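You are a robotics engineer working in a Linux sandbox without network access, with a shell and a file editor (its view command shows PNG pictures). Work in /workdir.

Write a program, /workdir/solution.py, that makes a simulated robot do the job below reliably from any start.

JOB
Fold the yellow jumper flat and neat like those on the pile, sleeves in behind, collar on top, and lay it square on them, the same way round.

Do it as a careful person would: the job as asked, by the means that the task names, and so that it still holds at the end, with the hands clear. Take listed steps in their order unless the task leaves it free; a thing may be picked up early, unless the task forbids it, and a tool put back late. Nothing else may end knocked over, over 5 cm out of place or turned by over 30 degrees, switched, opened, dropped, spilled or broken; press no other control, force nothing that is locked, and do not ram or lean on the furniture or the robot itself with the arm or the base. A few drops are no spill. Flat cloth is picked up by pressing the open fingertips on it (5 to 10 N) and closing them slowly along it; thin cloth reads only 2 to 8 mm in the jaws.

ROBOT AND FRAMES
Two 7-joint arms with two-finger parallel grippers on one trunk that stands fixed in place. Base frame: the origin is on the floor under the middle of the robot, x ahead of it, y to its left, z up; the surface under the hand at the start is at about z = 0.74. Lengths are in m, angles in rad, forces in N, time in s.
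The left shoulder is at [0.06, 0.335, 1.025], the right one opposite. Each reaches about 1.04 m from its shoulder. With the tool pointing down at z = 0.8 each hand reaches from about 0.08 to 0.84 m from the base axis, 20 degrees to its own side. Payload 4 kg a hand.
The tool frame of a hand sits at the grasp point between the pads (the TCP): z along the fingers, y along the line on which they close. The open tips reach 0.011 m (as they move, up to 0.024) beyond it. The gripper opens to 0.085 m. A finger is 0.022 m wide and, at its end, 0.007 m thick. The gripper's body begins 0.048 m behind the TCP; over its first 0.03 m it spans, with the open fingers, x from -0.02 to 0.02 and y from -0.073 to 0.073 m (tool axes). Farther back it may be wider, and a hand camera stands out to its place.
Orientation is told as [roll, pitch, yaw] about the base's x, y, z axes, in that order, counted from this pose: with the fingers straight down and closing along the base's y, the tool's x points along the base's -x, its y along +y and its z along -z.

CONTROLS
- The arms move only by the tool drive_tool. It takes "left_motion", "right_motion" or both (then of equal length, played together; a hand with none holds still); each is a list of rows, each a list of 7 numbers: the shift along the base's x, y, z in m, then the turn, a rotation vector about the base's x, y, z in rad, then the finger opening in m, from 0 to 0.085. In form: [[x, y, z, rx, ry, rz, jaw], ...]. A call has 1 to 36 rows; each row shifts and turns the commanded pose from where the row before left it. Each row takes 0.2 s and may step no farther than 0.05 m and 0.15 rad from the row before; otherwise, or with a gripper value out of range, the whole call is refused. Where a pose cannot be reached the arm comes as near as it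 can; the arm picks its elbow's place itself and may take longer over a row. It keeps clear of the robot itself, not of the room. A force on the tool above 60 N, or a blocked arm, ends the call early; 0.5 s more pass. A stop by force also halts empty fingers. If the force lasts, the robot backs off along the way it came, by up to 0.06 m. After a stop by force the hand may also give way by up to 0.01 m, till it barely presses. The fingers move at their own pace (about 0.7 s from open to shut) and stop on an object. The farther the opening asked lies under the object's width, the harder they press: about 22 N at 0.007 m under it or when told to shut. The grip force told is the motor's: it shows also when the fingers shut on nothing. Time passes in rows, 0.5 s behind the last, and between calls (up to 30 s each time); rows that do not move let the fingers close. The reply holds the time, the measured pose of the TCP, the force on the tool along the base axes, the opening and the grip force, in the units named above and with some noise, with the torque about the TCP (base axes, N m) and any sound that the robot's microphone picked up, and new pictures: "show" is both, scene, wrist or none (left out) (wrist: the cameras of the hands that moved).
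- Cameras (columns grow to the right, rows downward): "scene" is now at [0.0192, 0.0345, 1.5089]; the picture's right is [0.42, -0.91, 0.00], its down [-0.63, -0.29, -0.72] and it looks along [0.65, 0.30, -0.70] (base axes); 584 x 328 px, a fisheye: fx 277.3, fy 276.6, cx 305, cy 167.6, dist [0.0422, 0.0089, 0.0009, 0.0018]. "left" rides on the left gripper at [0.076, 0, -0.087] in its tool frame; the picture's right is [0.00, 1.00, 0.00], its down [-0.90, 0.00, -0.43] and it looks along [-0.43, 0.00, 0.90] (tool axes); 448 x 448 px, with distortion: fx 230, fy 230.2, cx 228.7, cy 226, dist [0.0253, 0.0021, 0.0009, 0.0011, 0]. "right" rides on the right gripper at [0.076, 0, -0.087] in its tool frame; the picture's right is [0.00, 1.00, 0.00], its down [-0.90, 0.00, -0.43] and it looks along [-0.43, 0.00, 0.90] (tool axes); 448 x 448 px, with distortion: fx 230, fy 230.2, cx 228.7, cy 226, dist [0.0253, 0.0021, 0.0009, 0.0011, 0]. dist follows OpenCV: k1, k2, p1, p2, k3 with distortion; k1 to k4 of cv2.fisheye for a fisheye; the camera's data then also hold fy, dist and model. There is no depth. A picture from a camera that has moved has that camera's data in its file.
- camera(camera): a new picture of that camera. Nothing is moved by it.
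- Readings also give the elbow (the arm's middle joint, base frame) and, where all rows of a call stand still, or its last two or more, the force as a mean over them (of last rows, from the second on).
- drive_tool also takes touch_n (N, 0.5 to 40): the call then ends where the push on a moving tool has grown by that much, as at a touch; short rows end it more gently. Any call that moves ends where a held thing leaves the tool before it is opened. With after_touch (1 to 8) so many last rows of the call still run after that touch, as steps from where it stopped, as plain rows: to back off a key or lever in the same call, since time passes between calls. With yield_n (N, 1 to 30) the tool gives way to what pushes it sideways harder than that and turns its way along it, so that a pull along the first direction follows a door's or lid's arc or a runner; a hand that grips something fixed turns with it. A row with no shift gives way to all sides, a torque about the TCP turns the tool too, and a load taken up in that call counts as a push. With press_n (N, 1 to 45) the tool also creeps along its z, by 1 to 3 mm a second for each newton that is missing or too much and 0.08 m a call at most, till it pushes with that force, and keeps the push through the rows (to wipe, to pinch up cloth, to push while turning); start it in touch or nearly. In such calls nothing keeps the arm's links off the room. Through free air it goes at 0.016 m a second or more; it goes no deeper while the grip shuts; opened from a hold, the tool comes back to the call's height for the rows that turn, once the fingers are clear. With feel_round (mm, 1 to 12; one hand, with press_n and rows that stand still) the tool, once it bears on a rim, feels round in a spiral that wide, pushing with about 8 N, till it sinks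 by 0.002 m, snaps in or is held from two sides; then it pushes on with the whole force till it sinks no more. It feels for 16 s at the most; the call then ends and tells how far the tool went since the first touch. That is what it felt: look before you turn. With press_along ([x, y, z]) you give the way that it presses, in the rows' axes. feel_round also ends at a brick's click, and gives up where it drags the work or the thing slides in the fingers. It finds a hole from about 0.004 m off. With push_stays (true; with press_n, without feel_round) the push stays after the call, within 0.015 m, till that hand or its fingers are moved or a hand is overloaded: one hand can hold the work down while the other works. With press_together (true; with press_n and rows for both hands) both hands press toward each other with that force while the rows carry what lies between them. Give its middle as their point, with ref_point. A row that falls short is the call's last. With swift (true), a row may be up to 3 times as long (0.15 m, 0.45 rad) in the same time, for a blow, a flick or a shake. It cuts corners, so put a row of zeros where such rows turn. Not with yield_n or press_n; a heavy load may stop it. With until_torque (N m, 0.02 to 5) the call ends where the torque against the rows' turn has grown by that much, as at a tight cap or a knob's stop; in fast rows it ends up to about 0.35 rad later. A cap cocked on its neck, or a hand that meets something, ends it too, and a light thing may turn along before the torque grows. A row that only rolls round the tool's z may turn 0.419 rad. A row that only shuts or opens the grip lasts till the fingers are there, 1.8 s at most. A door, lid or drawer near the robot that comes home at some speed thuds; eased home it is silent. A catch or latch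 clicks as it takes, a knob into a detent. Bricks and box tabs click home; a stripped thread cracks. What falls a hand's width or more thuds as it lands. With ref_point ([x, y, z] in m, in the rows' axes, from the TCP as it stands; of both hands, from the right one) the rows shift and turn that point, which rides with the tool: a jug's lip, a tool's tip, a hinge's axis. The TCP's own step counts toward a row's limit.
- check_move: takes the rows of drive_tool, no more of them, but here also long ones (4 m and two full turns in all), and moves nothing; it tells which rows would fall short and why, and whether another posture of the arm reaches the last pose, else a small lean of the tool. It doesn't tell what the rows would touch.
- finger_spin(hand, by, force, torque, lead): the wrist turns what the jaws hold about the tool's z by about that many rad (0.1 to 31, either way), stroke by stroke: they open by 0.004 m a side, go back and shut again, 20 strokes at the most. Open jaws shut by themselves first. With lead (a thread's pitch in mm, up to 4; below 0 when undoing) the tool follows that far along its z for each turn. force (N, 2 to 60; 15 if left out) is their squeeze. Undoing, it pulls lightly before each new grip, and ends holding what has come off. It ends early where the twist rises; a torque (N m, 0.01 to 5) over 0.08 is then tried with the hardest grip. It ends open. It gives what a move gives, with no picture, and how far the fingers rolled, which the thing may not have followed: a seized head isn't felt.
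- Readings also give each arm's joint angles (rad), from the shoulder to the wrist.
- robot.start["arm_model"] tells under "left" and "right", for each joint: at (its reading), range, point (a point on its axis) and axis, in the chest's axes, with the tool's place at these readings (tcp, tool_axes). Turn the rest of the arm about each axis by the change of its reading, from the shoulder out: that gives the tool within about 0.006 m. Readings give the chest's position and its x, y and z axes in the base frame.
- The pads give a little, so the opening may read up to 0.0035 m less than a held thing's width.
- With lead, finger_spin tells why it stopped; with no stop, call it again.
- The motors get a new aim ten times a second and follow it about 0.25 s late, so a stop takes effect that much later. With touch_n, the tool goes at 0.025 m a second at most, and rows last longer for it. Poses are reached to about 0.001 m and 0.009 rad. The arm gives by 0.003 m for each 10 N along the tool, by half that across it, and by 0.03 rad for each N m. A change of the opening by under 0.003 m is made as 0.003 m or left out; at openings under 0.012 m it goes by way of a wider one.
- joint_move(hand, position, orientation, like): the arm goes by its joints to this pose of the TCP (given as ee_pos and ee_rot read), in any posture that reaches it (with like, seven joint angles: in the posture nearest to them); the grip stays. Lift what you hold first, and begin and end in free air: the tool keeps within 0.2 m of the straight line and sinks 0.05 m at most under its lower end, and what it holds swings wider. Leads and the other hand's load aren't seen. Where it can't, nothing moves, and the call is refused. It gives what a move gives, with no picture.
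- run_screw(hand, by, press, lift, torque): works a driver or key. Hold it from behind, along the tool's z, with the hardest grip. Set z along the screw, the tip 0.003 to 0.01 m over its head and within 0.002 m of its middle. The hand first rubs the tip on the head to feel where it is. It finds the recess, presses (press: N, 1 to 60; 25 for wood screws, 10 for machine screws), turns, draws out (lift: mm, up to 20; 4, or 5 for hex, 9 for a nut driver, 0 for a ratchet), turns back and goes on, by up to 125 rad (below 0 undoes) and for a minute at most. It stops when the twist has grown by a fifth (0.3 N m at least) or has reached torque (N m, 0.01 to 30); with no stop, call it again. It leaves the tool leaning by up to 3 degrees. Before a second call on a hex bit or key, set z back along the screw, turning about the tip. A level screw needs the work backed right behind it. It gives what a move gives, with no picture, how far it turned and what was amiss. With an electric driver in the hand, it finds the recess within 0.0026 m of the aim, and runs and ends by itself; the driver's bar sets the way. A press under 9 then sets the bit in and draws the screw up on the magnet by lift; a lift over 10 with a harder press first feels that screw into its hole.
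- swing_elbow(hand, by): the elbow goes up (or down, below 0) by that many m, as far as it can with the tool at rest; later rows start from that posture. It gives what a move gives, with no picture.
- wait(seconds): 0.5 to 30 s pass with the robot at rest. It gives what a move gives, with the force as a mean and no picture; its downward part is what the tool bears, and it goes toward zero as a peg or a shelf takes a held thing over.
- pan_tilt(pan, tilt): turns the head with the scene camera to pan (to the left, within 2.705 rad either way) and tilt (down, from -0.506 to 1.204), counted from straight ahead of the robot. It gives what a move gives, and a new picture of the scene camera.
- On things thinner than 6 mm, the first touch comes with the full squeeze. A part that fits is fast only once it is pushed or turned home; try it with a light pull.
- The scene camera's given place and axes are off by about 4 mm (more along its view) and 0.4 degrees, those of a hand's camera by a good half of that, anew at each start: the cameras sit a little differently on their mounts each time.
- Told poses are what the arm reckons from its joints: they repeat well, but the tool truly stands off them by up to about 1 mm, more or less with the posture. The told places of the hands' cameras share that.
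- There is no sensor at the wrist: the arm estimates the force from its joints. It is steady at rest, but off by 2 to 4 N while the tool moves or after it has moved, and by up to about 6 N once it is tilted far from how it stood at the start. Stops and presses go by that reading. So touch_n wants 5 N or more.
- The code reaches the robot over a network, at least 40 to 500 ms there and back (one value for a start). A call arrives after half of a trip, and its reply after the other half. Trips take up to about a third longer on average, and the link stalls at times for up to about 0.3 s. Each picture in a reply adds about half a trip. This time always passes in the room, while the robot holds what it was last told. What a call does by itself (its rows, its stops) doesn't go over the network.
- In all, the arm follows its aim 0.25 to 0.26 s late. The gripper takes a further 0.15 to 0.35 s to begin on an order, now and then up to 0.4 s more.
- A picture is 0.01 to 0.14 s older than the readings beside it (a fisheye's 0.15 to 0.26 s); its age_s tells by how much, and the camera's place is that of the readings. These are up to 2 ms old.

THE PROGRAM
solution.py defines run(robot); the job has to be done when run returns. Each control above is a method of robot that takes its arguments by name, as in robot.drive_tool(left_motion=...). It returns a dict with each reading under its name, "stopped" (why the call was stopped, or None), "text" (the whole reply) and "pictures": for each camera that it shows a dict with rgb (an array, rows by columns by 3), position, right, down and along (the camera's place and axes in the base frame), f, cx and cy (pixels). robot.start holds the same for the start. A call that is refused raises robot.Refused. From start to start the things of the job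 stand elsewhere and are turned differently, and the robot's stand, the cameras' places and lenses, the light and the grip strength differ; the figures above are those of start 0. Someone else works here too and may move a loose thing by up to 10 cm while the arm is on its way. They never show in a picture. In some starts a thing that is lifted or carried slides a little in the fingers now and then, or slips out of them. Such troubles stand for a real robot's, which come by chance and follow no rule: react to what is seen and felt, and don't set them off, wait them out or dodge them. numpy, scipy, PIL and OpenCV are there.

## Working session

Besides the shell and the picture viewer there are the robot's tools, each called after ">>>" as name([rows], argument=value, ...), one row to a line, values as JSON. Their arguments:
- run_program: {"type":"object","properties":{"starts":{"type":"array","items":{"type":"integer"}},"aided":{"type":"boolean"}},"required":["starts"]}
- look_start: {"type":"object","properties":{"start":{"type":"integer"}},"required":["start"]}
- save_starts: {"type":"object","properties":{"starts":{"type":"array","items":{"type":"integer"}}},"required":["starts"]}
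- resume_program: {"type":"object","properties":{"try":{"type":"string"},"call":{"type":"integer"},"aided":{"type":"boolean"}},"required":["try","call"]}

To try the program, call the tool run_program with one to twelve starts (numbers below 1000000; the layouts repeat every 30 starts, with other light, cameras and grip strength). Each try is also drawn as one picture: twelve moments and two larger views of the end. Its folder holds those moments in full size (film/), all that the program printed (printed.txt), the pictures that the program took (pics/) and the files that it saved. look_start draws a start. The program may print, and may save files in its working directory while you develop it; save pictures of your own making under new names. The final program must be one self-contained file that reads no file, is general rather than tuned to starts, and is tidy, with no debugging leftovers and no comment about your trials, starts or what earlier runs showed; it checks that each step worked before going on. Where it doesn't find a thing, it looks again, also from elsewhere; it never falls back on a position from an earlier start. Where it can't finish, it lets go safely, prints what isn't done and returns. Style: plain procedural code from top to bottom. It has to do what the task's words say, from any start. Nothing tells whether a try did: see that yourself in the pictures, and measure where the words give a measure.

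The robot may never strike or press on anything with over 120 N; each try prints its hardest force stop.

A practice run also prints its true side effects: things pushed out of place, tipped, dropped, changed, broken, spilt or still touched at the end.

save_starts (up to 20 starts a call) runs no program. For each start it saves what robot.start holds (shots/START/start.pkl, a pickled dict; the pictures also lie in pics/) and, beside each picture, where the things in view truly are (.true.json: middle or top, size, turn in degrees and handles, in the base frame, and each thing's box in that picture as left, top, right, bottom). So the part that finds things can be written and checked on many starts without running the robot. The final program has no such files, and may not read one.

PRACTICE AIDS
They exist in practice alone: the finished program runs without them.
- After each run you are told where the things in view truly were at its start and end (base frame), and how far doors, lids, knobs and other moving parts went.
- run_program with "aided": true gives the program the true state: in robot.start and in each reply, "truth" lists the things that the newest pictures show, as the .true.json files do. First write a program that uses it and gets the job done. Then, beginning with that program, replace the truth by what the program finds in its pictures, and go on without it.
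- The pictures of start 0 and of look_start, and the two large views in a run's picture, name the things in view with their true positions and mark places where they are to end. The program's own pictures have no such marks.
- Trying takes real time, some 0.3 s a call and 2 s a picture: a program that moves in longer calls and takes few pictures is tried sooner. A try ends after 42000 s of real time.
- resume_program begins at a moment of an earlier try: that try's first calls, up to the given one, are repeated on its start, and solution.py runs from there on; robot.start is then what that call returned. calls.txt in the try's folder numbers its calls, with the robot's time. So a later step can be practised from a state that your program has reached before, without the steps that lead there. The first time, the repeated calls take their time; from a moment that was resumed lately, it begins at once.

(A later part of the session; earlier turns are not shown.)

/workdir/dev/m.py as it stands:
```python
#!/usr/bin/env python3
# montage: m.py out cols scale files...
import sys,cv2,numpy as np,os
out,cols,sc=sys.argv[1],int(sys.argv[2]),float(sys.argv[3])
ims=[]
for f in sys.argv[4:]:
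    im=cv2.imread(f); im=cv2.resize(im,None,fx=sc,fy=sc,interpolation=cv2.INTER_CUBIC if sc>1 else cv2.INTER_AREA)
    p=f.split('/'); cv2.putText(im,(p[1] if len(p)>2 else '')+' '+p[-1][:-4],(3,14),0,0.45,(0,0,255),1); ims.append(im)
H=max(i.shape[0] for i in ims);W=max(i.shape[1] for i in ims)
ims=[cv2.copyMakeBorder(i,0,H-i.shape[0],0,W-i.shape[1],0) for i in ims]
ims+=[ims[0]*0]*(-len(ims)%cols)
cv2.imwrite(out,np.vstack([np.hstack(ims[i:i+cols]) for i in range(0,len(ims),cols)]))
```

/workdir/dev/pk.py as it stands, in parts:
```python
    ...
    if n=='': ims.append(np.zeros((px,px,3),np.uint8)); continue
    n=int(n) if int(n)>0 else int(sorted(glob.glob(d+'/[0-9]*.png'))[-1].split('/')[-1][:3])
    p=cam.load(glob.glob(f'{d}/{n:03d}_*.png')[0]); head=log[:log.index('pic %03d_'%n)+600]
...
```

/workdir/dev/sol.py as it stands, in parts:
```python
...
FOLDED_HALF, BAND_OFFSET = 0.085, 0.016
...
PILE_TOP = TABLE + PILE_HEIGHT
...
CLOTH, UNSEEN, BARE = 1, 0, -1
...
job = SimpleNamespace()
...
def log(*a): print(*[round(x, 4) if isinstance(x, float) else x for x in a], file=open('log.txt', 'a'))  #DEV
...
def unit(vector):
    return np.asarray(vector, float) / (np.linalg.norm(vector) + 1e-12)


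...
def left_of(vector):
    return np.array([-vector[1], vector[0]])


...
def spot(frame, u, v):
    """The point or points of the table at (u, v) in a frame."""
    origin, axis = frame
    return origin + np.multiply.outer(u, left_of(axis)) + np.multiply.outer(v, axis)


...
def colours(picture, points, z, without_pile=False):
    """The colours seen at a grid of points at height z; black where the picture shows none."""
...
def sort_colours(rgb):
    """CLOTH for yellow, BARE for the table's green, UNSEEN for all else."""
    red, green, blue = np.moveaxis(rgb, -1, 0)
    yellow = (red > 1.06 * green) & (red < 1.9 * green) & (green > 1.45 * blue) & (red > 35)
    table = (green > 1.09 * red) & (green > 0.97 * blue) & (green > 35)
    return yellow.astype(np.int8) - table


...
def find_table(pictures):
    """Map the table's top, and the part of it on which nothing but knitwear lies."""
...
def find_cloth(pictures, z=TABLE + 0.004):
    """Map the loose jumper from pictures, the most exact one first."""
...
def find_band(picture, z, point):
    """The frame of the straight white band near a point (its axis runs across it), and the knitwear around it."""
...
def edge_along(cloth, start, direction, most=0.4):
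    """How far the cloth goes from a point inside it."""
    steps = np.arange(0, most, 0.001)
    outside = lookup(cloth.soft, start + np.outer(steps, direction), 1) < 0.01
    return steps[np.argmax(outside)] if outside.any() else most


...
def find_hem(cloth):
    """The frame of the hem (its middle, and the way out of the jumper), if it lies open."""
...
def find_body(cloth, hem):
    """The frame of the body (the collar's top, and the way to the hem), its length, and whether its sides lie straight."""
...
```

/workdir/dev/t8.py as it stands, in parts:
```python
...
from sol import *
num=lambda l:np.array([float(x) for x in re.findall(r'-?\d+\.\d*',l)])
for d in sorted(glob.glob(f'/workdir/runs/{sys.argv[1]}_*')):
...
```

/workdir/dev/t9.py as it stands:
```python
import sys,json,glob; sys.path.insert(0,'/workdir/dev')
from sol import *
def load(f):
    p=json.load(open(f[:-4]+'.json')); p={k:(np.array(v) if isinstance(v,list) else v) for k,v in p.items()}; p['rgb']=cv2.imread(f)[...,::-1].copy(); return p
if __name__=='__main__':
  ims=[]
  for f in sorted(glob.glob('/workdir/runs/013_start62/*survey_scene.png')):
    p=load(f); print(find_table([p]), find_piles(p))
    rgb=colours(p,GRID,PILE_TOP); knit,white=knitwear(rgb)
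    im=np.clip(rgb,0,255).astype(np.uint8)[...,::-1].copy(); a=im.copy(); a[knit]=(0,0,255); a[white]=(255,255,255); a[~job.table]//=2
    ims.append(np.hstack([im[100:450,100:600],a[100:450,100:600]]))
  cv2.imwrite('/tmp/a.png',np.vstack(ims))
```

>>> run_program(starts=[90,93,99,105,110,116,104,95,92,114,97,100], aided=true)

```text
start 90: the program ran to its end; ended at 434 s after 135 calls; force stops 0; side effects: none; picture: runs/014_start90/film.png
truly, at the start (base frame, m): yellow jumper middle [0.524, 0.438, 0.764], its own corners (two of the hem, then the upper outer ends) [[0.544, 0.534, 0.745], [0.606, 0.346, 0.743], [0.545, 0.394, 0.749], [0.469, 0.437, 0.743]], the middle of its top edge [0.591, 0.458, 0.741], 20% lying open; folded yellow jumper middle [0.539, 0.082, 0.778], turned -74.0 degrees; folded yellow jumper middle [0.54, 0.104, 0.753], turned -76.0 degrees
truly, at the end (base frame, m): yellow jumper middle [0.628, 0.448, 0.752], its own corners (two of the hem, then the upper outer ends) [[0.591, 0.728, 0.741], [0.761, 0.165, 0.742], [0.625, 0.302, 0.752], [0.566, 0.589, 0.755]], the middle of its top edge [0.613, 0.447, 0.747], 48% lying open; scarf middle [0.558, -0.4, 0.803], its own corners [[0.786, -0.507, 0.803], [0.792, -0.319, 0.803], [0.334, -0.299, 0.803], [0.328, -0.487, 0.803]], 100% lying open
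the jumper does not lie flat
Not done: the jumper does not lie folded on the pile.
real 4069

start 93: the program ran to its end; ended at 389 s after 142 calls; force stops 0; side effects: none; picture: runs/014_start93/film.png
truly, at the start (base frame, m): yellow jumper middle [0.499, 0.392, 0.764], its own corners (two of the hem, then the upper outer ends) [[0.509, 0.489, 0.745], [0.59, 0.309, 0.743], [0.525, 0.35, 0.748], [0.444, 0.385, 0.743]], the middle of its top edge [0.563, 0.418, 0.741], 20% lying open; folded yellow jumper middle [0.515, 0.145, 0.778], turned -77.0 degrees; folded yellow jumper middle [0.516, 0.166, 0.753], turned -80.0 degrees
truly, at the end (base frame, m): yellow jumper middle [0.512, 0.46, 0.748], its own corners (two of the hem, then the upper outer ends) [[0.531, 0.843, 0.75], [0.702, 0.178, 0.743], [0.529, 0.291, 0.742], [0.529, 0.577, 0.751]], the middle of its top edge [0.511, 0.417, 0.77], 61% lying open; scarf middle [0.508, -0.4, 0.803], its own corners [[0.736, -0.507, 0.803], [0.742, -0.319, 0.803], [0.284, -0.299, 0.803], [0.278, -0.487, 0.803]], 100% lying open
the jumper does not lie flat
Not done: the jumper does not lie folded on the pile.
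real 4038

start 99: the program ran to its end; ended at 544 s after 214 calls; force stops 0; side effects: none; picture: runs/014_start99/film.png
truly, at the start (base frame, m): yellow jumper middle [0.449, 0.488, 0.764], its own corners (two of the hem, then the upper outer ends) [[0.476, 0.582, 0.745], [0.524, 0.39, 0.743], [0.467, 0.442, 0.748], [0.395, 0.491, 0.743]], the middle of its top edge [0.518, 0.502, 0.741], 20% lying open; folded yellow jumper middle [0.374, 0.22, 0.778], turned -93.0 degrees; folded yellow jumper middle [0.382, 0.227, 0.753], turned -96.0 degrees
truly, at the end (base frame, m): yellow jumper middle [0.362, 0.226, 0.806], its own corners (two of the hem, then the upper outer ends) [[0.408, 0.159, 0.802], [0.418, 0.258, 0.8], [0.422, 0.208, 0.796], [0.391, 0.273, 0.801]], the middle of its top edge [0.462, 0.224, 0.796], 23% lying open; scarf middle [0.458, -0.35, 0.803], its own corners [[0.686, -0.457, 0.803], [0.692, -0.269, 0.803], [0.234, -0.249, 0.803], [0.228, -0.437, 0.803]], 100% lying open
a hand did not get where it was sent
The jumper lies folded on the pile.
real 4032

start 105: the program ran to its end; ended at 385 s after 130 calls; force stops 0; side effects: none; picture: runs/014_start105/film.png
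truly, at the start (base frame, m): yellow jumper middle [0.577, 0.363, 0.764], its own corners (two of the hem, then the upper outer ends) [[0.608, 0.455, 0.745], [0.648, 0.262, 0.743], [0.594, 0.316, 0.748], [0.523, 0.368, 0.743]], the middle of its top edge [0.646, 0.374, 0.741], 20% lying open; folded yellow jumper middle [0.571, 0.061, 0.778], turned -72.0 degrees; folded yellow jumper middle [0.572, 0.082, 0.753], turned -75.0 degrees
truly, at the end (base frame, m): yellow jumper middle [0.635, 0.413, 0.752], its own corners (two of the hem, then the upper outer ends) [[0.604, 0.765, 0.746], [0.758, 0.202, 0.742], [0.658, 0.253, 0.756], [0.548, 0.533, 0.755]], the middle of its top edge [0.607, 0.384, 0.761], 49% lying open; scarf middle [0.558, -0.5, 0.803], its own corners [[0.786, -0.607, 0.803], [0.792, -0.419, 0.803], [0.334, -0.399, 0.803], [0.328, -0.587, 0.803]], 100% lying open
the jumper does not lie flat
Not done: the jumper does not lie folded on the pile.
real 3809

start 110: the program ran to its end; ended at 378 s after 128 calls; force stops 0; side effects: none; picture: runs/014_start110/film.png
truly, at the start (base frame, m): yellow jumper middle [0.52, 0.46, 0.764], its own corners (two of the hem, then the upper outer ends) [[0.521, 0.557, 0.745], [0.619, 0.386, 0.743], [0.55, 0.42, 0.748], [0.467, 0.447, 0.743]], the middle of its top edge [0.582, 0.492, 0.741], 20% lying open; folded yellow jumper middle [0.487, 0.026, 0.778], turned -55.0 degrees; folded yellow jumper middle [0.489, 0.042, 0.753], turned -58.0 degrees
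truly, at the end (base frame, m): yellow jumper middle [0.615, 0.401, 0.749], its own corners (two of the hem, then the upper outer ends) [[0.614, 0.736, 0.752], [0.706, 0.096, 0.753], [0.591, 0.252, 0.755], [0.551, 0.524, 0.741]], the middle of its top edge [0.612, 0.382, 0.742], 58% lying open; scarf middle [0.458, -0.4, 0.803], its own corners [[0.686, -0.507, 0.803], [0.692, -0.319, 0.803], [0.234, -0.299, 0.803], [0.228, -0.487, 0.803]], 100% lying open
the jumper does not lie flat
Not done: the jumper does not lie folded on the pile.
real 3582

start 116: the program ran to its end; ended at 366 s after 126 calls; force stops 0; side effects: none; picture: runs/014_start116/film.png
truly, at the start (base frame, m): yellow jumper middle [0.593, 0.351, 0.764], its own corners (two of the hem, then the upper outer ends) [[0.587, 0.449, 0.745], [0.697, 0.284, 0.743], [0.626, 0.314, 0.749], [0.541, 0.335, 0.743]], the middle of its top edge [0.653, 0.388, 0.741], 20% lying open; folded yellow jumper middle [0.575, -0.008, 0.778], turned -107.0 degrees; folded yellow jumper middle [0.58, -0.003, 0.753], turned -110.0 degrees
truly, at the end (base frame, m): yellow jumper middle [0.677, 0.341, 0.751], its own corners (two of the hem, then the upper outer ends) [[0.623, 0.691, 0.75], [0.777, 0.101, 0.741], [0.71, 0.185, 0.741], [0.597, 0.46, 0.758]], the middle of its top edge [0.643, 0.312, 0.742], 51% lying open; scarf middle [0.558, -0.5, 0.803], its own corners [[0.786, -0.607, 0.803], [0.792, -0.419, 0.803], [0.334, -0.399, 0.803], [0.328, -0.587, 0.803]], 100% lying open
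the jumper does not lie flat
Not done: the jumper does not lie folded on the pile.
a hand did not get where it was sent
real 3437

start 104: the program ran to its end; ended at 358 s after 131 calls; force stops 0; side effects: none; picture: runs/014_start104/film.png
truly, at the start (base frame, m): yellow jumper middle [0.644, 0.158, 0.764], its own corners (two of the hem, then the upper outer ends) [[0.644, 0.06, 0.745], [0.544, 0.231, 0.743], [0.613, 0.197, 0.749], [0.697, 0.171, 0.743]], the middle of its top edge [0.582, 0.125, 0.741], 20% lying open
truly, at the end (base frame, m): yellow jumper middle [0.424, 0.02, 0.749], its own corners (two of the hem, then the upper outer ends) [[0.357, -0.285, 0.751], [0.363, 0.335, 0.744], [0.46, 0.159, 0.758], [0.466, -0.125, 0.751]], the middle of its top edge [0.497, 0.022, 0.751], 60% lying open; sealed box of size dots middle [0.27, 0.67, 0.77], turned 95.0 degrees
the jumper does not lie flat
Not done: the jumper does not lie folded on the pile.
real 3440

start 95: the program ran to its end; ended at 348 s after 128 calls; force stops 0; side effects: none; picture: runs/014_start95/film.png
truly, at the start (base frame, m): yellow jumper middle [0.666, 0.269, 0.764], its own corners (two of the hem, then the upper outer ends) [[0.654, 0.172, 0.745], [0.577, 0.354, 0.743], [0.641, 0.311, 0.749], [0.721, 0.275, 0.743]], the middle of its top edge [0.601, 0.244, 0.741], 20% lying open; folded yellow jumper middle [0.604, 0.484, 0.778], turned 70.0 degrees; folded yellow jumper middle [0.6, 0.48, 0.753], turned 67.0 degrees
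truly, at the end (base frame, m): yellow jumper middle [0.438, 0.066, 0.749], its own corners (two of the hem, then the upper outer ends) [[0.383, -0.252, 0.749], [0.377, 0.38, 0.746], [0.477, 0.205, 0.748], [0.483, -0.079, 0.752]], the middle of its top edge [0.499, 0.065, 0.747], 58% lying open; sealed box of size dots middle [0.27, 0.77, 0.77], turned 95.0 degrees; folded yellow jumper middle [0.601, 0.478, 0.778], turned 59.0 degrees; folded yellow jumper middle [0.594, 0.476, 0.753], turned 57.0 degrees
the jumper does not lie flat
Not done: the jumper does not lie folded on the pile.
real 3719

start 92: the program ran to its end; ended at 681 s after 244 calls; force stops 0; side effects: none; picture: runs/014_start92/film.png
truly, at the start (base frame, m): yellow jumper middle [0.645, -0.057, 0.764], its own corners (two of the hem, then the upper outer ends) [[0.645, 0.041, 0.745], [0.745, -0.13, 0.743], [0.676, -0.096, 0.749], [0.592, -0.07, 0.743]], the middle of its top edge [0.707, -0.024, 0.741], 20% lying open; folded yellow jumper middle [0.63, -0.343, 0.778], turned -99.0 degrees; folded yellow jumper middle [0.637, -0.337, 0.753], turned -102.0 degrees
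truly, at the end (base frame, m): yellow jumper middle [0.646, 0.04, 0.746], its own corners (two of the hem, then the upper outer ends) [[0.722, 0.415, 0.743], [0.724, -0.2, 0.747], [0.647, -0.135, 0.744], [0.565, 0.178, 0.75]], the middle of its top edge [0.558, 0.007, 0.746], 64% lying open; folded yellow jumper middle [0.63, -0.343, 0.778], turned -99.0 degrees
the jumper does not lie flat
the jumper does not lie flat
Not done: the jumper does not lie folded on the pile.
real 5487

start 114: the program ran to its end; ended at 375 s after 126 calls; force stops 0; side effects: none; picture: runs/014_start114/film.png
truly, at the start (base frame, m): yellow jumper middle [0.641, -0.032, 0.764], its own corners (two of the hem, then the upper outer ends) [[0.653, 0.065, 0.745], [0.73, -0.117, 0.743], [0.666, -0.074, 0.749], [0.586, -0.038, 0.743]], the middle of its top edge [0.706, -0.007, 0.741], 20% lying open; folded yellow jumper middle [0.662, -0.326, 0.778], turned -57.0 degrees; folded yellow jumper middle [0.662, -0.309, 0.753], turned -60.0 degrees
truly, at the end (base frame, m): yellow jumper middle [0.73, 0.216, 0.749], its own corners (two of the hem, then the upper outer ends) [[0.755, 0.458, 0.742], [0.751, -0.121, 0.749], [0.689, 0.085, 0.749], [0.717, 0.367, 0.741]], the middle of its top edge [0.665, 0.226, 0.742], 59% lying open
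the jumper does not lie flat
Not done: the jumper does not lie folded on the pile.
real 3552

start 97: the program ran to its end; ended at 372 s after 140 calls; force stops 0; side effects: none; picture: runs/014_start97/film.png
truly, at the start (base frame, m): yellow jumper middle [0.631, -0.039, 0.764], its own corners (two of the hem, then the upper outer ends) [[0.663, 0.053, 0.745], [0.701, -0.141, 0.743], [0.647, -0.086, 0.748], [0.577, -0.034, 0.743]], the middle of its top edge [0.7, -0.029, 0.741], 20% lying open; folded yellow jumper middle [0.595, -0.391, 0.778], turned -77.0 degrees; folded yellow jumper middle [0.596, -0.37, 0.753], turned -80.0 degrees
truly, at the end (base frame, m): yellow jumper middle [0.706, 0.078, 0.749], its own corners (two of the hem, then the upper outer ends) [[0.762, 0.385, 0.757], [0.747, -0.237, 0.744], [0.677, -0.075, 0.741], [0.663, 0.215, 0.754]], the middle of its top edge [0.641, 0.067, 0.743], 59% lying open; folded yellow jumper middle [0.595, -0.391, 0.778], turned -77.0 degrees; folded yellow jumper middle [0.596, -0.37, 0.753], turned -80.0 degrees
the jumper does not lie flat
Not done: the jumper does not lie folded on the pile.
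real 3582

start 100: the program ran to its end; ended at 361 s after 134 calls; force stops 0; side effects: none; picture: runs/014_start100/film.png
truly, at the start (base frame, m): yellow jumper middle [0.598, 0.134, 0.764], its own corners (two of the hem, then the upper outer ends) [[0.647, 0.219, 0.745], [0.649, 0.021, 0.743], [0.605, 0.085, 0.748], [0.546, 0.149, 0.743]], the middle of its top edge [0.668, 0.132, 0.741], 20% lying open; folded yellow jumper middle [0.593, -0.241, 0.778], turned -63.0 degrees; folded yellow jumper middle [0.593, -0.223, 0.753], turned -66.0 degrees
truly, at the end (base frame, m): yellow jumper middle [0.563, 0.203, 0.747], its own corners (two of the hem, then the upper outer ends) [[0.724, 0.541, 0.742], [0.744, -0.111, 0.756], [0.551, 0.044, 0.745], [0.588, 0.297, 0.756]], the middle of its top edge [0.466, 0.186, 0.756], 61% lying open; scarf middle [0.608, -0.7, 0.803], its own corners [[0.836, -0.807, 0.803], [0.842, -0.619, 0.803], [0.384, -0.599, 0.803], [0.378, -0.787, 0.803]], 100% lying open
the jumper does not lie flat
Not done: the jumper does not lie folded on the pile.
a hand did not get where it was sent
real 3717
```

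```bash
cd /workdir; for s in 90 93 99 105 110 116 104 95 92 114 97 100; do echo "== $s"; grep -E "^(hem|body|SETBACK|GRIP|cuffs|trail|open short|better|top|packet|final|lay)" runs/014_start$s/log.txt | cut -c1-150 | sed -n '5,17p'; done; ls runs/014_start97 | grep png | head -40
```

```text
== 90
cuffs (array([0.4  , 0.384]), array([0.966, 0.259]))
lay_by_cuffs t=98.6 real=1305  | l [0.237 0.672 1.159] err 0.003 F[1, 0, 2] gap 4.4/15 j[-1.1, 0.2, 0.0, 1.3, -0.0, 1.7, 2.0] | r [0.405 0.054 1.161] 
lay_by_cuffs t=102.7 real=1410  | l [0.59  0.761 0.77 ] err 0.002 F[3, -1, 7] gap 4.4/15 j[-0.7, 1.2, -0.1, 0.8, 0.1, 1.2, 2.0] | r [0.746 0.146 0.774
hem [0.377 0.355 3.458] score 0.8624
body (array([0.578, 0.421]), array([-0.95 , -0.311])) 0.212 False white 0.0001
open short 0.0943
GRIP l 3.6 lean 0.03 yaw off -0.00 r 2.3 lean 0.03 yaw off 0.00
hem [0.73  0.476 0.366] score 0.873
body (array([0.436, 0.364]), array([0.934, 0.358])) 0.316 False white 0.0005
GRIP r 4.7 lean 0.75 yaw off 0.30
trail 0.72 -0.012
GRIP l 7.3 lean 0.24 yaw off 0.00
cuffs (array([0.4  , 0.384]), array([0.966, 0.259]))
== 93
cuffs (array([0.352, 0.456]), array([0.966, 0.259]))
lay_by_cuffs t=81.9 real=1137  | l [0.193 0.745 1.162] err 0.002 F[0, 0, 1] gap 4.4/37 j[-1.0, 0.3, 0.4, 1.1, -0.1, 1.7, -0.2] | r [0.359 0.126 1.157]
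lay_by_cuffs t=86.1 real=1274  | l [0.54  0.833 0.768] err 0.001 F[1, 0, 2] gap 4.4/37 j[-0.7, 1.2, 0.2, 0.7, -0.2, 1.3, -0.2] | r [0.697 0.217 0.774]
hem [0.327 0.428 3.489] score 0.8469
body (array([0.525, 0.499]), array([-0.94 , -0.341])) 0.212 False white 0.0
open short 0.1258
GRIP l 4.4 lean 0.03 yaw off -0.00 r 2.0 lean 0.09 yaw off 0.00
hem [0.636 0.545 0.39 ] score 0.8647
body (array([0.388, 0.444]), array([0.925, 0.38 ])) 0.271 False white 0.0
GRIP l 4.4 lean 0.00 yaw off 0.00
trail 0.72 -0.0102
GRIP r 4.8 lean 0.33 yaw off 0.00
cuffs (array([0.352, 0.456]), array([0.966, 0.259]))
== 99
cuffs (array([0.412, 0.48 ]), array([ 0.991, -0.131]))
lay_by_cuffs t=81.1 real=1164  | l [0.374 0.807 1.16 ] err 0.001 F[-1, -1, 0] gap 3.7/33 j[-0.9, 0.6, 0.2, 0.7, -0.1, 1.8, -0.1] | r [0.291 0.174 1.16
lay_by_cuffs t=84.7 real=1279  | l [0.728 0.752 0.77 ] err 0.002 F[-1, 0, 0] gap 3.7/33 j[-0.5, 1.3, 0.1, 0.5, -0.1, 1.1, -0.1] | r [0.648 0.129 0.771
hem [0.381 0.46  3.095] score 0.8352
body (array([0.588, 0.451]), array([-1.   ,  0.029])) 0.209 True white 0.0
open short 0.0462
GRIP l 1.9 lean 0.03 yaw off -0.00 r 3.1 lean 0.18 yaw off 0.00
hem [ 0.799  0.433 -0.028] score 0.9587
body (array([0.442, 0.44 ]), array([ 1.   , -0.029])) 0.359 True white 0.0001
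better (array([0.625, 0.435]), array([ 1.   , -0.029])) (array([0.64, 0.45]), array([ 1.   , -0.029])) 0.34 0.0085
body [0.454 0.452] [ 0.999 -0.042] moved [-0.006 -0.003 -0.002] 0.7203
GRIP l 3.1 lean 0.03 yaw off 0.00
body [0.452 0.452] [ 0.999 -0.042] moved [-0.001 -0.002  0.   ] 0.7123
== 105
cuffs (array([0.4  , 0.384]), array([0.966, 0.259]))
lay_by_cuffs t=84.0 real=1212  | l [0.241 0.674 1.159] err 0.002 F[0, 0, 0] gap 4.7/21 j[-1.1, 0.2, -0.1, 1.3, 0.0, 1.7, 2.0] | r [0.405 0.054 1.161] 
lay_by_cuffs t=88.4 real=1346  | l [0.589 0.76  0.768] err 0.001 F[-2, 0, 0] gap 4.7/20 j[-0.7, 1.2, -0.2, 0.8, 0.2, 1.2, 1.9] | r [0.746 0.146 0.775]
hem [0.378 0.351 3.459] score 0.8534
body (array([0.578, 0.417]), array([-0.95 , -0.312])) 0.211 False white 0.0
open short 0.0885
GRIP l 2.8 lean 0.03 yaw off 0.00 r 4.0 lean 0.03 yaw off 0.00
hem [0.734 0.461 0.361] score 0.8273
body (array([0.445, 0.352]), array([0.935, 0.354])) 0.309 False white 0.0
GRIP r 5.9 lean 0.72 yaw off 0.39
trail 0.72 -0.0847
GRIP l 4.3 lean 0.72 yaw off 0.66
cuffs (array([0.4  , 0.384]), array([0.966, 0.259]))
== 110
cuffs (array([0.364, 0.372]), array([0.991, 0.131]))
lay_by_cuffs t=82.7 real=1000  | l [0.242 0.68  1.16 ] err 0.001 F[0, -2, -1] gap 4.8/19 j[-0.6, 0.2, 0.6, 1.3, -0.1, 1.7, -0.2] | r [0.326 0.044 1.15
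lay_by_cuffs t=86.5 real=1124  | l [0.601 0.721 0.767] err 0.001 F[0, -1, 1] gap 4.8/20 j[-0.5, 1.1, 0.3, 0.9, -0.3, 1.2, -0.2] | r [0.681 0.094 0.771
hem [0.313 0.354 3.293] score 0.8641
body (array([0.529, 0.387]), array([-0.989, -0.151])) 0.219 False white 0.0
open short 0.0
GRIP l 3.1 lean 0.07 yaw off 0.00 r 2.5 lean 0.03 yaw off 0.00
hem [0.788 0.427 0.197] score 0.9317
body (array([0.423, 0.354]), array([0.981, 0.195])) 0.373 False white 0.0
GRIP l 4.8 lean 0.00 yaw off 0.00
trail 0.72 -0.026
GRIP r 3.9 lean 0.00 yaw off 0.00
cuffs (array([0.364, 0.372]), array([0.991, 0.131]))
== 116
cuffs (array([0.424, 0.312]), array([0.966, 0.259]))
lay_by_cuffs t=79.1 real=978  | l [0.264 0.6   1.16 ] err 0.001 F[1, -1, 1] gap 4.3/7 j[-0.4, 0.1, 0.6, 1.4, -0.0, 1.7, -0.4] | r [ 0.429 -0.018  1.16
lay_by_cuffs t=83.0 real=1101  | l [0.613 0.688 0.767] err 0.001 F[1, 0, 1] gap 4.3/8 j[-0.4, 1.1, 0.4, 0.9, -0.4, 1.1, -0.3] | r [0.769 0.077 0.774] 
hem [0.397 0.285 3.458] score 0.8192
body (array([0.605, 0.353]), array([-0.95 , -0.311])) 0.219 False white 0.0
open short 0.0713
GRIP l 3.5 lean 0.03 yaw off 0.00 r 3.5 lean 0.03 yaw off 0.00
hem [0.781 0.408 0.401] score 0.7717
body (array([0.478, 0.28 ]), array([0.921, 0.39 ])) 0.33 False white 0.0
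GRIP l 3.5 lean 0.00 yaw off 0.00
trail 0.72 -0.0414
GRIP r 3.5 lean 0.00 yaw off 0.00
cuffs (array([0.424, 0.312]), array([0.966, 0.259]))
== 104
cuffs (array([0.652, 0.036]), array([-1.,  0.]))
lay_by_cuffs t=82.5 real=1078  | l [0.733 0.355 1.16 ] err 0.001 F[1, 0, -1] gap 4.9/24 j[-0.1, 0.7, -0.4, 0.5, 0.3, 1.6, 0.8] | r [ 0.732 -0.284  1.1
lay_by_cuffs t=86.8 real=1217  | l [0.372 0.351 0.769] err 0.001 F[-1, 0, 1] gap 4.9/25 j[-0.3, 0.6, -0.3, 2.3, 0.5, 0.3, 0.4] | r [ 0.373 -0.279  0.7
hem [0.681 0.068 0.06 ] score 0.8557
body (array([0.469, 0.055]), array([0.998, 0.06 ])) 0.213 False white 0.0
open short 0.0
GRIP l 2.4 lean 0.03 yaw off 0.00 r 2.4 lean 0.03 yaw off 0.00
hem [0.229 0.047 3.172] score 0.9055
body (array([0.598, 0.058]), array([-1.  , -0.03])) 0.37 False white 0.0001
GRIP r 4.3 lean 0.00 yaw off 0.00
trail 0.72 -0.084
GRIP l 3.5 lean 0.00 yaw off 0.00
cuffs (array([ 0.652, -0.024]), array([-1.,  0.]))
== 95
cuffs (array([0.664, 0.084]), array([-1.,  0.]))
lay_by_cuffs t=73.3 real=995  | l [0.745 0.404 1.16 ] err 0.001 F[0, 0, -2] gap 4.8/41 j[-0.2, 0.8, -0.3, 0.5, 0.4, 1.6, 0.9] | r [ 0.745 -0.235  1.16
lay_by_cuffs t=77.0 real=1123  | l [0.384 0.399 0.769] err 0.001 F[0, 0, 0] gap 4.8/40 j[-0.4, 0.6, -0.3, 2.2, 0.4, 0.4, 0.6] | r [ 0.385 -0.231  0.76
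hem [0.686 0.119 0.049] score 0.9093
body (array([0.478, 0.109]), array([0.999, 0.049])) 0.209 False white 0.0
open short 0.0
GRIP l 2.0 lean 0.03 yaw off 0.00 r 2.8 lean 0.12 yaw off 0.00
hem [0.248 0.1   3.159] score 0.9145
body (array([0.61 , 0.106]), array([-1.   , -0.017])) 0.362 False white 0.0
GRIP r 4.4 lean 0.00 yaw off 0.00
trail 0.72 -0.09
GRIP l 4.4 lean 0.00 yaw off 0.00
cuffs (array([0.664, 0.084]), array([-1.,  0.]))
== 92
cuffs (array([0.472, 0.06 ]), array([0.991, 0.131]))
lay_by_cuffs t=87.6 real=1312  | l [0.351 0.367 1.16 ] err 0.001 F[2, 0, 0] gap 4.8/14 j[0.0, -0.1, 0.1, 1.5, 0.0, 1.6, -0.8] | r [ 0.435 -0.267  1.16
lay_by_cuffs t=92.0 real=1432  | l [0.709 0.409 0.769] err 0.001 F[1, 1, 1] gap 4.8/13 j[-0.1, 1.1, 0.1, 1.0, -0.1, 1.1, -0.8] | r [ 0.788 -0.217  0.7
hem [0.459 0.026 3.344] score 0.8307
body (array([0.664, 0.068]), array([-0.98 , -0.201])) 0.209 False white 0.0
open short 0.0
GRIP l 3.6 lean 0.03 yaw off 0.00 r 4.4 lean 0.03 yaw off 0.00
hem [0.91  0.124 0.224] score 0.842
body (array([0.546, 0.041]), array([0.975, 0.222])) 0.373 False white 0.0001
GRIP l 4.8 lean 0.00 yaw off 0.00
trail 0.72 -0.036
GRIP r 4.0 lean 0.00 yaw off 0.00
cuffs (array([0.472, 0.06 ]), array([0.991, 0.131]))
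== 114
cuffs (array([0.46, 0.18]), array([1., 0.]))
lay_by_cuffs t=74.5 real=937  | l [0.38  0.5   1.159] err 0.001 F[-1, 0, 0] gap 4.5/8 j[0.1, 0.1, 0.7, 1.4, -0.1, 1.7, -0.5] | r [ 0.38  -0.141  1.162
lay_by_cuffs t=78.4 real=1034  | l [0.74  0.495 0.768] err 0.000 F[-2, 0, 0] gap 4.5/7 j[-0.1, 1.3, 0.5, 0.6, -0.5, 1.3, -0.4] | r [ 0.74  -0.134  0.7
hem [0.437 0.145 3.209] score 0.8683
body (array([0.655, 0.16 ]), array([-0.998, -0.068])) 0.218 False white 0.0001
open short 0.0
GRIP l 3.2 lean 0.03 yaw off 0.00 r 4.5 lean 0.03 yaw off -0.00
hem [0.915 0.178 0.087] score 0.896
body (array([0.548, 0.146]), array([0.996, 0.087])) 0.37 False white 0.0003
GRIP l 3.8 lean 0.03 yaw off 0.00
trail 0.72 -0.012
GRIP r 4.5 lean 0.00 yaw off 0.00
cuffs (array([0.46, 0.18]), array([1., 0.]))
== 97
cuffs (array([0.46 , 0.072]), array([1., 0.]))
lay_by_cuffs t=76.9 real=1024  | l [0.379 0.393 1.159] err 0.002 F[-1, 0, 1] gap 3.8/25 j[-0.2, 0.0, 0.0, 1.5, -0.0, 1.6, -0.7] | r [ 0.381 -0.248  1.
lay_by_cuffs t=80.9 real=1170  | l [0.74  0.388 0.768] err 0.001 F[0, 1, 1] gap 3.8/40 j[-0.1, 1.2, 0.0, 0.8, -0.0, 1.2, -0.7] | r [ 0.74  -0.242  0.7
hem [0.431 0.038 3.221] score 0.8515
body (array([0.641, 0.054]), array([-0.997, -0.08 ])) 0.211 False white 0.0
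open short 0.0
GRIP l 3.2 lean 0.03 yaw off 0.00 r 2.1 lean 0.03 yaw off 0.00
hem [0.882 0.073 0.055] score 0.9067
body (array([0.517, 0.053]), array([0.999, 0.055])) 0.366 False white 0.0
GRIP l 3.8 lean 0.00 yaw off 0.00
trail 0.72 0.002
GRIP r 3.8 lean 0.00 yaw off 0.00
cuffs (array([0.46 , 0.072]), array([1., 0.]))
== 100
cuffs (array([0.448, 0.204]), array([1., 0.]))
lay_by_cuffs t=70.8 real=982  | l [0.367 0.525 1.159] err 0.002 F[-2, -1, -2] gap 4.7/36 j[-0.4, 0.1, 0.2, 1.4, -0.0, 1.7, -0.5] | r [ 0.368 -0.115  1
lay_by_cuffs t=75.0 real=1129  | l [0.728 0.519 0.768] err 0.000 F[-1, 0, -1] gap 4.7/36 j[-0.3, 1.2, 0.0, 0.7, -0.0, 1.3, -0.5] | r [ 0.728 -0.112  0
hem [0.42  0.178 3.198] score 0.9574
body (array([0.63, 0.19]), array([-0.998, -0.057])) 0.211 False white 0.0001
open short 0.1093
GRIP l 3.6 lean 0.03 yaw off 0.00 r 2.9 lean 0.03 yaw off 0.00
hem [0.764 0.197 0.064] score 0.943
body (array([0.484, 0.179]), array([0.998, 0.064])) 0.282 False white 0.0
GRIP l 4.7 lean 0.00 yaw off 0.00
trail 0.72 -0.034
GRIP r 3.6 lean 0.00 yaw off 0.00
cuffs (array([0.448, 0.204]), array([1., 0.]))
001_survey_scene.png
002_measure_pile_right.png
003_look_scene.png
004_measure_pile_right.png
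005_look_right.png
006_hover_right.png
007_close_on_right.png
008_take_lowest_end_scene.png
009_hover_left.png
010_close_on_left.png
011_lay_by_cuffs_scene.png
012_look_scene.png
013_measure_pile_right.png
014_look_left.png
015_hover_right.png
016_hover_left.png
017_close_on_right.png
018_close_on_left.png
019_turn_over_scene.png
020_look_scene.png
021_measure_pile_right.png
022_look_left.png
023_hover_left.png
024_close_on_left.png
025_take_lowest_end_scene.png
026_hover_right.png
027_close_on_right.png
028_lay_by_cuffs_scene.png
029_look_scene.png
030_measure_pile_right.png
031_look_left.png
032_hover_right.png
033_hover_left.png
034_close_on_right.png
035_close_on_left.png
036_turn_over_scene.png
037_look_scene.png
038_measure_pile_right.png
039_look_left.png
040_hover_left.png
```

```bash
cd /workdir/dev; cat > t11.py <<'EOF'
# hem/body on all stored looks right after an open_out
from t9 import *
import sol,re,os
sol.log=lambda *a:None
num=lambda l:np.array([float(x) for x in re.findall(r'-?\d+\.\d*',l)])
def setup(d):
    L=open(d+'/log.txt').read().split('\n'); b=num([l for l in L if l.startswith('pile')][0]); job.pile=(b[:2],unit(b[2:4]))
    find_table([load(glob.glob(d+'/001_*.png')[0])]); return L
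def looks(d):
    fs=sorted(glob.glob(d+'/[0-9]*.png')); out=[]
    for i,f in enumerate(fs):
        if re.search('look_(left|right)',f): out.append((f,[g for g in fs[:i] if 'look_scene' in g][-1],[g for g in fs[:i] if 'close_on' in g or 'turn_over' in g or 'lay_by' in g or 'slide' in g][-1:]))
    return out
if __name__=='__main__':
  for d in sorted(glob.glob('/workdir/runs/01[34]_*'))[::1]:
    if not glob.glob(d+'/*look_[lr]*.png'): continue
    setup(d)
    for f,s,prev in [x for x in looks(d) if x[2] and 'turn_over' in x[2][0]][:1]:
        c=find_cloth([load(f),load(s)]); hem=find_hem(c)
        if hem is None: print(d[-12:],'no hem'); continue
        levels=np.linspace(-0.16,-0.05,12); w=np.array([[edge_along(c,spot(hem,0,v),s*left_of(hem[1])) for s in (1,-1)] for v in levels])
        print(d[-12:],f[-18:-4],round(find_body(c,hem)[1],3),(w.sum(1)*1000).astype(int))
EOF
python3 t11.py; cd ..; grep -c measure_pile runs/014_*/log.txt; grep "^pile" runs/014_start97/log.txt runs/014_start95/log.txt
```

```text
/013_start60 /017_look_left 0.336 [307 311 316 321 325 330 334 340 343 348 352 356]
/013_start63 /017_look_left 0.35 [288 293 298 303 306 311 315 322 326 331 335 339]
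/013_start65 /017_look_left 0.345 [295 300 305 310 315 319 324 329 333 337 341 349]
/013_start67 /017_look_left 0.333 [306 311 317 322 326 330 335 340 345 352 357 363]
/013_start69 /017_look_left 0.329 [291 296 302 307 313 318 323 329 335 342 347 352]
/013_start70 /017_look_left 0.331 [323 326 329 334 338 343 346 350 356 360 361 366]
/013_start74 /017_look_left 0.345 [298 303 308 312 316 321 326 331 337 341 348 353]
/013_start75 /020_look_left 0.313 [312 315 321 325 330 335 338 342 346 351 357 363]
/013_start80 /017_look_left 0.327 [282 286 292 297 302 307 311 316 321 327 330 332]
/013_start84 /017_look_left 0.329 [310 315 320 324 329 333 338 342 346 350 353 357]
/013_start86 /017_look_left 0.353 [303 309 315 321 328 334 339 345 349 354 357 362]
014_start100 /019_look_left 0.282 [519 531 540 568 426 298 291 283 278 272 268 262]
014_start104 /020_look_left 0.37 [302 301 301 300 298 294 289 286 281 276 273 268]
014_start105 /019_look_left 0.309 [541 557 417 421 296 294 292 290 288 283 280 276]
014_start110 /019_look_left 0.373 [299 298 297 296 293 289 285 280 274 271 268 264]
014_start114 /019_look_left 0.37 [300 301 301 299 297 293 289 285 279 276 271 266]
014_start116 /019_look_left 0.33 [422 305 300 298 297 296 295 295 292 289 285 282]
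/014_start90 /019_look_left 0.316 [563 425 430 436 298 291 289 285 282 277 273 268]
/014_start92 /020_look_left 0.373 [299 299 299 298 296 293 290 286 283 279 275 270]
/014_start93 /019_look_left 0.271 [433 444 505 517 532 391 391 281 275 268 261 254]
/014_start95 /019_look_left 0.362 [297 297 298 296 294 290 287 282 279 274 271 266]
/014_start97 /022_look_left 0.366 [298 299 298 298 297 293 288 284 281 276 273 268]
/014_start99 /019_look_left 0.359 [293 290 289 288 286 280 276 270 265 261 255 250]
runs/014_start100/log.txt:2
runs/014_start104/log.txt:8
runs/014_start105/log.txt:2
runs/014_start110/log.txt:2
runs/014_start114/log.txt:2
runs/014_start116/log.txt:2
runs/014_start90/log.txt:2
runs/014_start92/log.txt:4
runs/014_start93/log.txt:2
runs/014_start95/log.txt:2
runs/014_start97/log.txt:14
runs/014_start99/log.txt:4
runs/014_start97/log.txt:pile (array([ 0.594, -0.387]), array([0.973, 0.23 ]))
runs/014_start97/log.txt:pile (array([ 0.594, -0.388]), array([0.973, 0.229]))
runs/014_start97/log.txt:pile (array([ 0.594, -0.388]), array([0.973, 0.23 ]))
runs/014_start97/log.txt:pile (array([ 0.594, -0.387]), array([0.973, 0.229]))
runs/014_start97/log.txt:pile (array([ 0.594, -0.388]), array([0.973, 0.23 ]))
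runs/014_start97/log.txt:pile (array([ 0.593, -0.387]), array([0.974, 0.226]))
runs/014_start97/log.txt:pile (array([ 0.594, -0.387]), array([0.974, 0.228]))
runs/014_start95/log.txt:pile (array([0.599, 0.483]), array([-0.936,  0.352]))
```

```bash
cd /workdir/dev; cat > t12.py <<'EOF'
from t11 import *
ims=[]
for d in sorted(glob.glob('/workdir/runs/01[234]_*')):
    if not glob.glob(d+'/*look_[lr]*.png'): continue
    setup(d); o=[]
    for f in sorted(glob.glob(d+'/*look_scene.png'))[:4]:
        s=load(f); band,_=find_band(s,PILE_TOP,job.pile[0]); top = spot(job.pile, *np.mgrid[-0.08:0.08:20j, -0.08:0.08:20j])
        rgb=colours(s, top, PILE_TOP); lab=sort_colours(rgb)
        o.append('%s %.2f'%(None if band is None else '%.3f'%np.linalg.norm(band[0] - spot(job.pile, 0, -BAND_OFFSET)),(lab==BARE).mean()))
    print(d[-12:],o)
    if d.endswith(('014_start97','014_start104')):
        im=colours(s,spot(job.pile,*np.mgrid[-.2:.2:300j,-.2:.2:300j]),PILE_TOP); ims+=[np.clip(im,0,255)[...,::-1].astype(np.uint8), np.dstack([(sort_colours(im)+1)*120]*3).astype(np.uint8)]
cv2.imwrite('/tmp/a.png',np.hstack(ims))
EOF
python3 t12.py; cd ..; grep -E "^(body|SETBACK|GRIP|better|top|packet|final|lay |HEIGHT|side |sleeve|hem left|pile)" runs/014_start99/log.txt | cut -c1-170; ls runs/014_start99 | grep png | tr '\n' ' '
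```

```text
/012_start30 ['0.020 0.15', '0.018 0.14', '0.019 0.13', '0.019 0.13']
/012_start32 ['0.019 0.17', '0.019 0.19', '0.020 0.18', '0.020 0.18']
/012_start33 ['0.014 0.14', '0.027 0.12', '0.026 0.10', '0.025 0.11']
/012_start35 ['0.015 0.10', '0.024 0.17', '0.023 0.16', '0.023 0.15']
/012_start37 ['0.031 0.24', '0.026 0.24', '0.026 0.23', '0.026 0.21']
/012_start39 ['0.006 0.08', '0.007 0.06', '0.007 0.04', '0.007 0.04']
/012_start40 ['0.017 0.04', '0.016 0.05', '0.016 0.05', '0.014 0.04']
/012_start44 ['0.013 0.05', '0.018 0.04', '0.010 0.04', 'None 0.04']
/012_start45 ['0.015 0.15', '0.011 0.14', '0.010 0.10', '0.010 0.10']
/012_start50 ['0.002 0.00', '0.003 0.00', '0.004 0.00', '0.002 0.00']
/012_start54 ['0.025 0.10', '0.020 0.10', '0.021 0.10', '0.022 0.09']
/012_start56 ['0.005 0.01', '0.005 0.01', '0.002 0.01', '0.002 0.01']
/013_start60 ['0.005 0.02', '0.008 0.05', '0.007 0.05', '0.007 0.04']
/013_start63 ['0.003 0.02', '0.004 0.06', '0.006 0.06', '0.006 0.04']
/013_start65 ['0.008 0.00', '0.005 0.00', '0.013 0.00', '0.008 0.00']
/013_start67 ['0.009 0.05', '0.008 0.04', '0.007 0.05', '0.006 0.05']
/013_start69 ['0.009 0.05', '0.012 0.07', '0.012 0.08', '0.011 0.07']
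/013_start70 ['0.022 0.06', '0.022 0.10', '0.023 0.09', '0.022 0.09']
/013_start74 ['None 0.00', '0.004 0.00', '0.012 0.00', 'None 0.00']
/013_start75 ['0.016 0.15', '0.016 0.14', '0.015 0.15', '0.016 0.15']
/013_start80 ['0.022 0.15', '0.022 0.15', '0.021 0.14', '0.022 0.15']
/013_start84 ['0.015 0.05', '0.013 0.06', '0.012 0.06', '0.011 0.06']
/013_start86 ['0.003 0.05', '0.002 0.05', '0.002 0.05', '0.002 0.05']
014_start100 ['0.010 0.06', '0.010 0.06', '0.008 0.06', '0.011 0.06']
014_start104 ['None 0.14', '0.027 0.17', '0.021 0.15', '0.023 0.16']
014_start105 ['0.012 0.12', '0.011 0.10', '0.012 0.10', '0.011 0.09']
014_start110 ['0.011 0.02', '0.010 0.02', '0.010 0.02', '0.010 0.02']
014_start114 ['0.018 0.11', '0.014 0.11', '0.015 0.11', '0.016 0.11']
014_start116 ['0.005 0.01', '0.006 0.01', '0.006 0.01', '0.005 0.01']
/014_start90 ['0.008 0.06', '0.007 0.05', '0.006 0.06', '0.007 0.06']
/014_start92 ['0.017 0.15', '0.017 0.16', '0.019 0.16', '0.018 0.16']
/014_start93 ['0.007 0.06', '0.009 0.05', '0.007 0.06', '0.007 0.05']
/014_start95 ['0.018 0.00', '0.018 0.05', '0.019 0.05', '0.018 0.05']
/014_start97 ['0.021 0.15', '0.020 0.16', '0.020 0.17', '0.018 0.17']
/014_start99 ['0.013 0.10', '0.010 0.04', '0.012 0.08', '0.012 0.09']
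pile (array([0.374, 0.223]), array([ 0.999, -0.046]))
HEIGHT top 0.087 centre 0.023
GRIP r 6.5 lean 0.81 yaw off 0.00
GRIP l 3.7 lean 0.00 yaw off 0.00
HEIGHT top 0.029 centre 0.005
body (array([0.588, 0.451]), array([-1.   ,  0.029])) 0.209 True white 0.0
GRIP l 1.9 lean 0.03 yaw off -0.00 r 3.1 lean 0.18 yaw off 0.00
HEIGHT top 0.028 centre 0.003
body (array([0.442, 0.44 ]), array([ 1.   , -0.029])) 0.359 True white 0.0001
better (array([0.625, 0.435]), array([ 1.   , -0.029])) (array([0.64, 0.45]), array([ 1.   , -0.029])) 0.34 0.0085
HEIGHT top 0.027 centre 0.003
body [0.454 0.452] [ 0.999 -0.042] moved [-0.006 -0.003 -0.002] 0.7203
GRIP l 3.1 lean 0.03 yaw off 0.00
HEIGHT top 0.041 centre 0.005
body [0.452 0.452] [ 0.999 -0.042] moved [-0.001 -0.002  0.   ] 0.7123
side 1 [103. 105. 106. 107. 108. 110.]
GRIP l 3.1 lean 0.04 yaw off 0.00
HEIGHT top 0.038 centre 0.005
body [0.454 0.454] [ 0.999 -0.042] moved [ 0.002  0.002 -0.   ] 0.818
side 1 [99. 97. 92. 91. 93. 94.]
GRIP l 3.1 lean 0.03 yaw off 0.00
HEIGHT top 0.037 centre 0.006
body [0.454 0.446] [ 1.    -0.018] moved [-0.004 -0.     0.004] 0.6845
side -1 [107. 112. 115. 118. 122. 112.]
GRIP l 3.7 lean 0.03 yaw off 0.00
HEIGHT top 0.038 centre 0.006
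body [0.454 0.446] [ 1.    -0.018] moved [0. 0. 0.] 0.8111
side -1 [91. 85. 79. 76. 77. 75.]
sleeve 1 [0.236 0.222] left 1.8101
GRIP l 3.1 lean 0.18 yaw off -0.00
HEIGHT top 0.037 centre 0.007
body [0.454 0.446] [ 1.    -0.012] moved [0.001 0.    0.001] 0.7996
sleeve -1 [-0.234  0.18 ] left -1.7821
GRIP l 4.0 lean 0.03 yaw off 0.00
HEIGHT top 0.037 centre 0.009
body [0.454 0.446] [ 1.    -0.012] moved [0. 0. 0.] 0.8249
side 1 [87. 89. 88. 91. 92. 93. 95. 95. 96. 96. 94. 94. 94. 93.]
side -1 [71. 73. 72. 74. 75. 76. 78. 89. 90. 84. 81. 75. 76. 76.]
better (array([0.636, 0.443]), array([ 1.   , -0.012])) (array([0.486, 0.428]), array([ 0.952, -0.307])) 2.1939 1.1745
HEIGHT top 0.036 centre 0.009
body [0.315 0.478] [ 0.959 -0.282] moved [-0.     0.004  0.004] 0.8869
better (array([0.49 , 0.427]), array([ 0.959, -0.282])) (array([0.49 , 0.427]), array([ 0.959, -0.282])) 1.0793 1.0793
top 0.185 hem 0.178 0.0946 0.0772
GRIP r 3.1 lean 0.30 yaw off -0.00
GRIP l 2.5 lean 0.13 yaw off 0.00
HEIGHT top 0.044 centre 0.015
packet (array([0.582, 0.404]), array([ 0.972, -0.236])) [0.179 0.173] fill 0.9425 (array([ 0.012, -0.011]), np.float64(-3.0304793430319243))
better (array([0.582, 0.404]), array([ 0.972, -0.236])) (array([0.567, 0.359]), array([ 0.74 , -0.673])) 0.9307 0.4497
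HEIGHT top 0.043 centre 0.014
packet (array([0.569, 0.364]), array([ 0.747, -0.665])) [0.175 0.174] fill 0.959 (array([ 0.013, -0.01 ]), np.float64(-2.975631796504394))
better (array([0.569, 0.364]), array([ 0.747, -0.665])) (array([0.569, 0.349]), array([ 0.676, -0.737])) 0.4203 0.365
pile (array([0.375, 0.224]), array([ 0.995, -0.103]))
GRIP l 6.8 lean 0.17 yaw off 0.00 r 4.7 lean 0.40 yaw off -0.30
hem left left 0.0
hem left right 0.125
lay 0.075 0.7 0.6252
final [-0.     0.005] -0.144 overhang 0.0096 [-0.093  0.095 -0.08   0.092]
final [-0.001  0.002] -0.0724 overhang 0.0091 [-0.093  0.095 -0.08   0.089]
HEIGHT top 0.091 centre 0.066
001_survey_scene.png 002_measure_pile_left.png 003_look_scene.png 004_look_left.png 005_hover_right.png 006_close_on_right.png 007_take_lowest_end_scene.png 008_hover_left.png 009_close_on_left.png 010_lay_by_cuffs_scene.png 011_look_scene.png 012_look_left.png 013_hover_right.png 014_hover_left.png 015_close_on_right.png 016_close_on_left.png 017_turn_over_scene.png 018_look_scene.png 019_look_left.png 020_hover_left.png 021_slide_left.png 022_look_scene.png 023_look_left.png 024_hover_left.png 025_close_on_left.png 026_look_scene.png 027_look_left.png 028_hover_left.png 029_close_on_left.png 030_look_scene.png 031_look_left.png 032_hover_left.png 033_close_on_left.png 034_look_scene.png 035_look_left.png 036_hover_left.png 037_close_on_left.png 038_look_scene.png 039_look_left.png 040_hover_left.png 041_close_on_left.png 042_look_scene.png 043_look_left.png 044_hover_left.png 045_close_on_left.png 046_look_scene.png 047_look_left.png 048_hover_left.png 049_slide_left.png 050_look_scene.png 051_look_left.png 052_hover_right.png 053_close_on_right.png 054_hover_left.png 055_close_on_left.png 056_fold_in_half_scene.png 057_turn_over_scene.png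 058_look_scene.png 059_look_left.png 060_hover_left.png 061_slide_left.png 062_look_scene.png 063_look_left.png 064_measure_pile_left.png 065_hover_right.png 066_hover_left.png 067_close_on_right.png 068_close_on_left.png 069_lift_packet_right.png 070_lift_packet_left.png 071_lay_on_pile_scene.png 072_lay_on_pile_right.png 073_lay_on_pile_left.png 074_square_up_left.png 075_hover_left.png 076_slide_left.png 077_square_up_left.png 078_side_views_left.png 079_side_views_right.png film.png 
```

```bash
cd /workdir; d=runs/014_start99; python3 dev/m.py /tmp/b.png 4 0.8 $d/019_*.png $d/023_*.png $d/051_*.png $d/059_*.png $d/063_*.png $d/074_*.png $d/077_*.png $d/078_*.png $d/056_*.png $d/057_*.png $d/071_*.png $d/079_*.png; grep -B3 -A3 "did not get\|SETBACK" $d/log.txt | cut -c1-220; grep "err 0.0[2-9]\|err 0.[1-9]" runs/014_*/log.txt | cut -c1-260
```

```text
runs/014_start100/log.txt:park t=352.2 real=3711  | l [0.451 0.047 0.915] err 0.732 F[1, 0, -1] gap 85.1/0 j[-0.2, 1.2, -1.5, 2.5, -0.8, -1.4, 1.0] | r [ 0.329 -0.5    1.061] err 0.001 F[-2, -1, 0] gap 85.1/0 j[-0.8, 0.0, -0.3, 1.8, 0.0, 1.3, 0.0] left hand ou
runs/014_start116/log.txt:park t=359.3 real=3432  | l [0.369 0.61  0.992] err 0.330 F[1, 0, 2] gap 85.0/0 j[-3.1, -0.6, -1.5, 1.9, -1.0, 1.4, 1.3] | r [ 0.33 -0.5   1.06] err 0.001 F[2, -1, 0] gap 85.0/0 j[-0.1, 0.0, 0.5, 1.8, -0.0, 1.3, 0.0] left hand out of 
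runs/014_start99/log.txt:park t=478.4 real=3926  | l [0.364 0.706 1.006] err 0.217 F[-1, 0, 0] gap 85.3/0 j[-1.1, 0.5, -0.4, 1.4, 0.1, 1.3, 0.1] | r [ 0.356 -0.278  1.002] err 0.231 F[1, 1, 0] gap 85.3/0 j[-0.6, 1.3, -2.3, 1.9, 0.9, 2.0, 3.1] right hand out of
```

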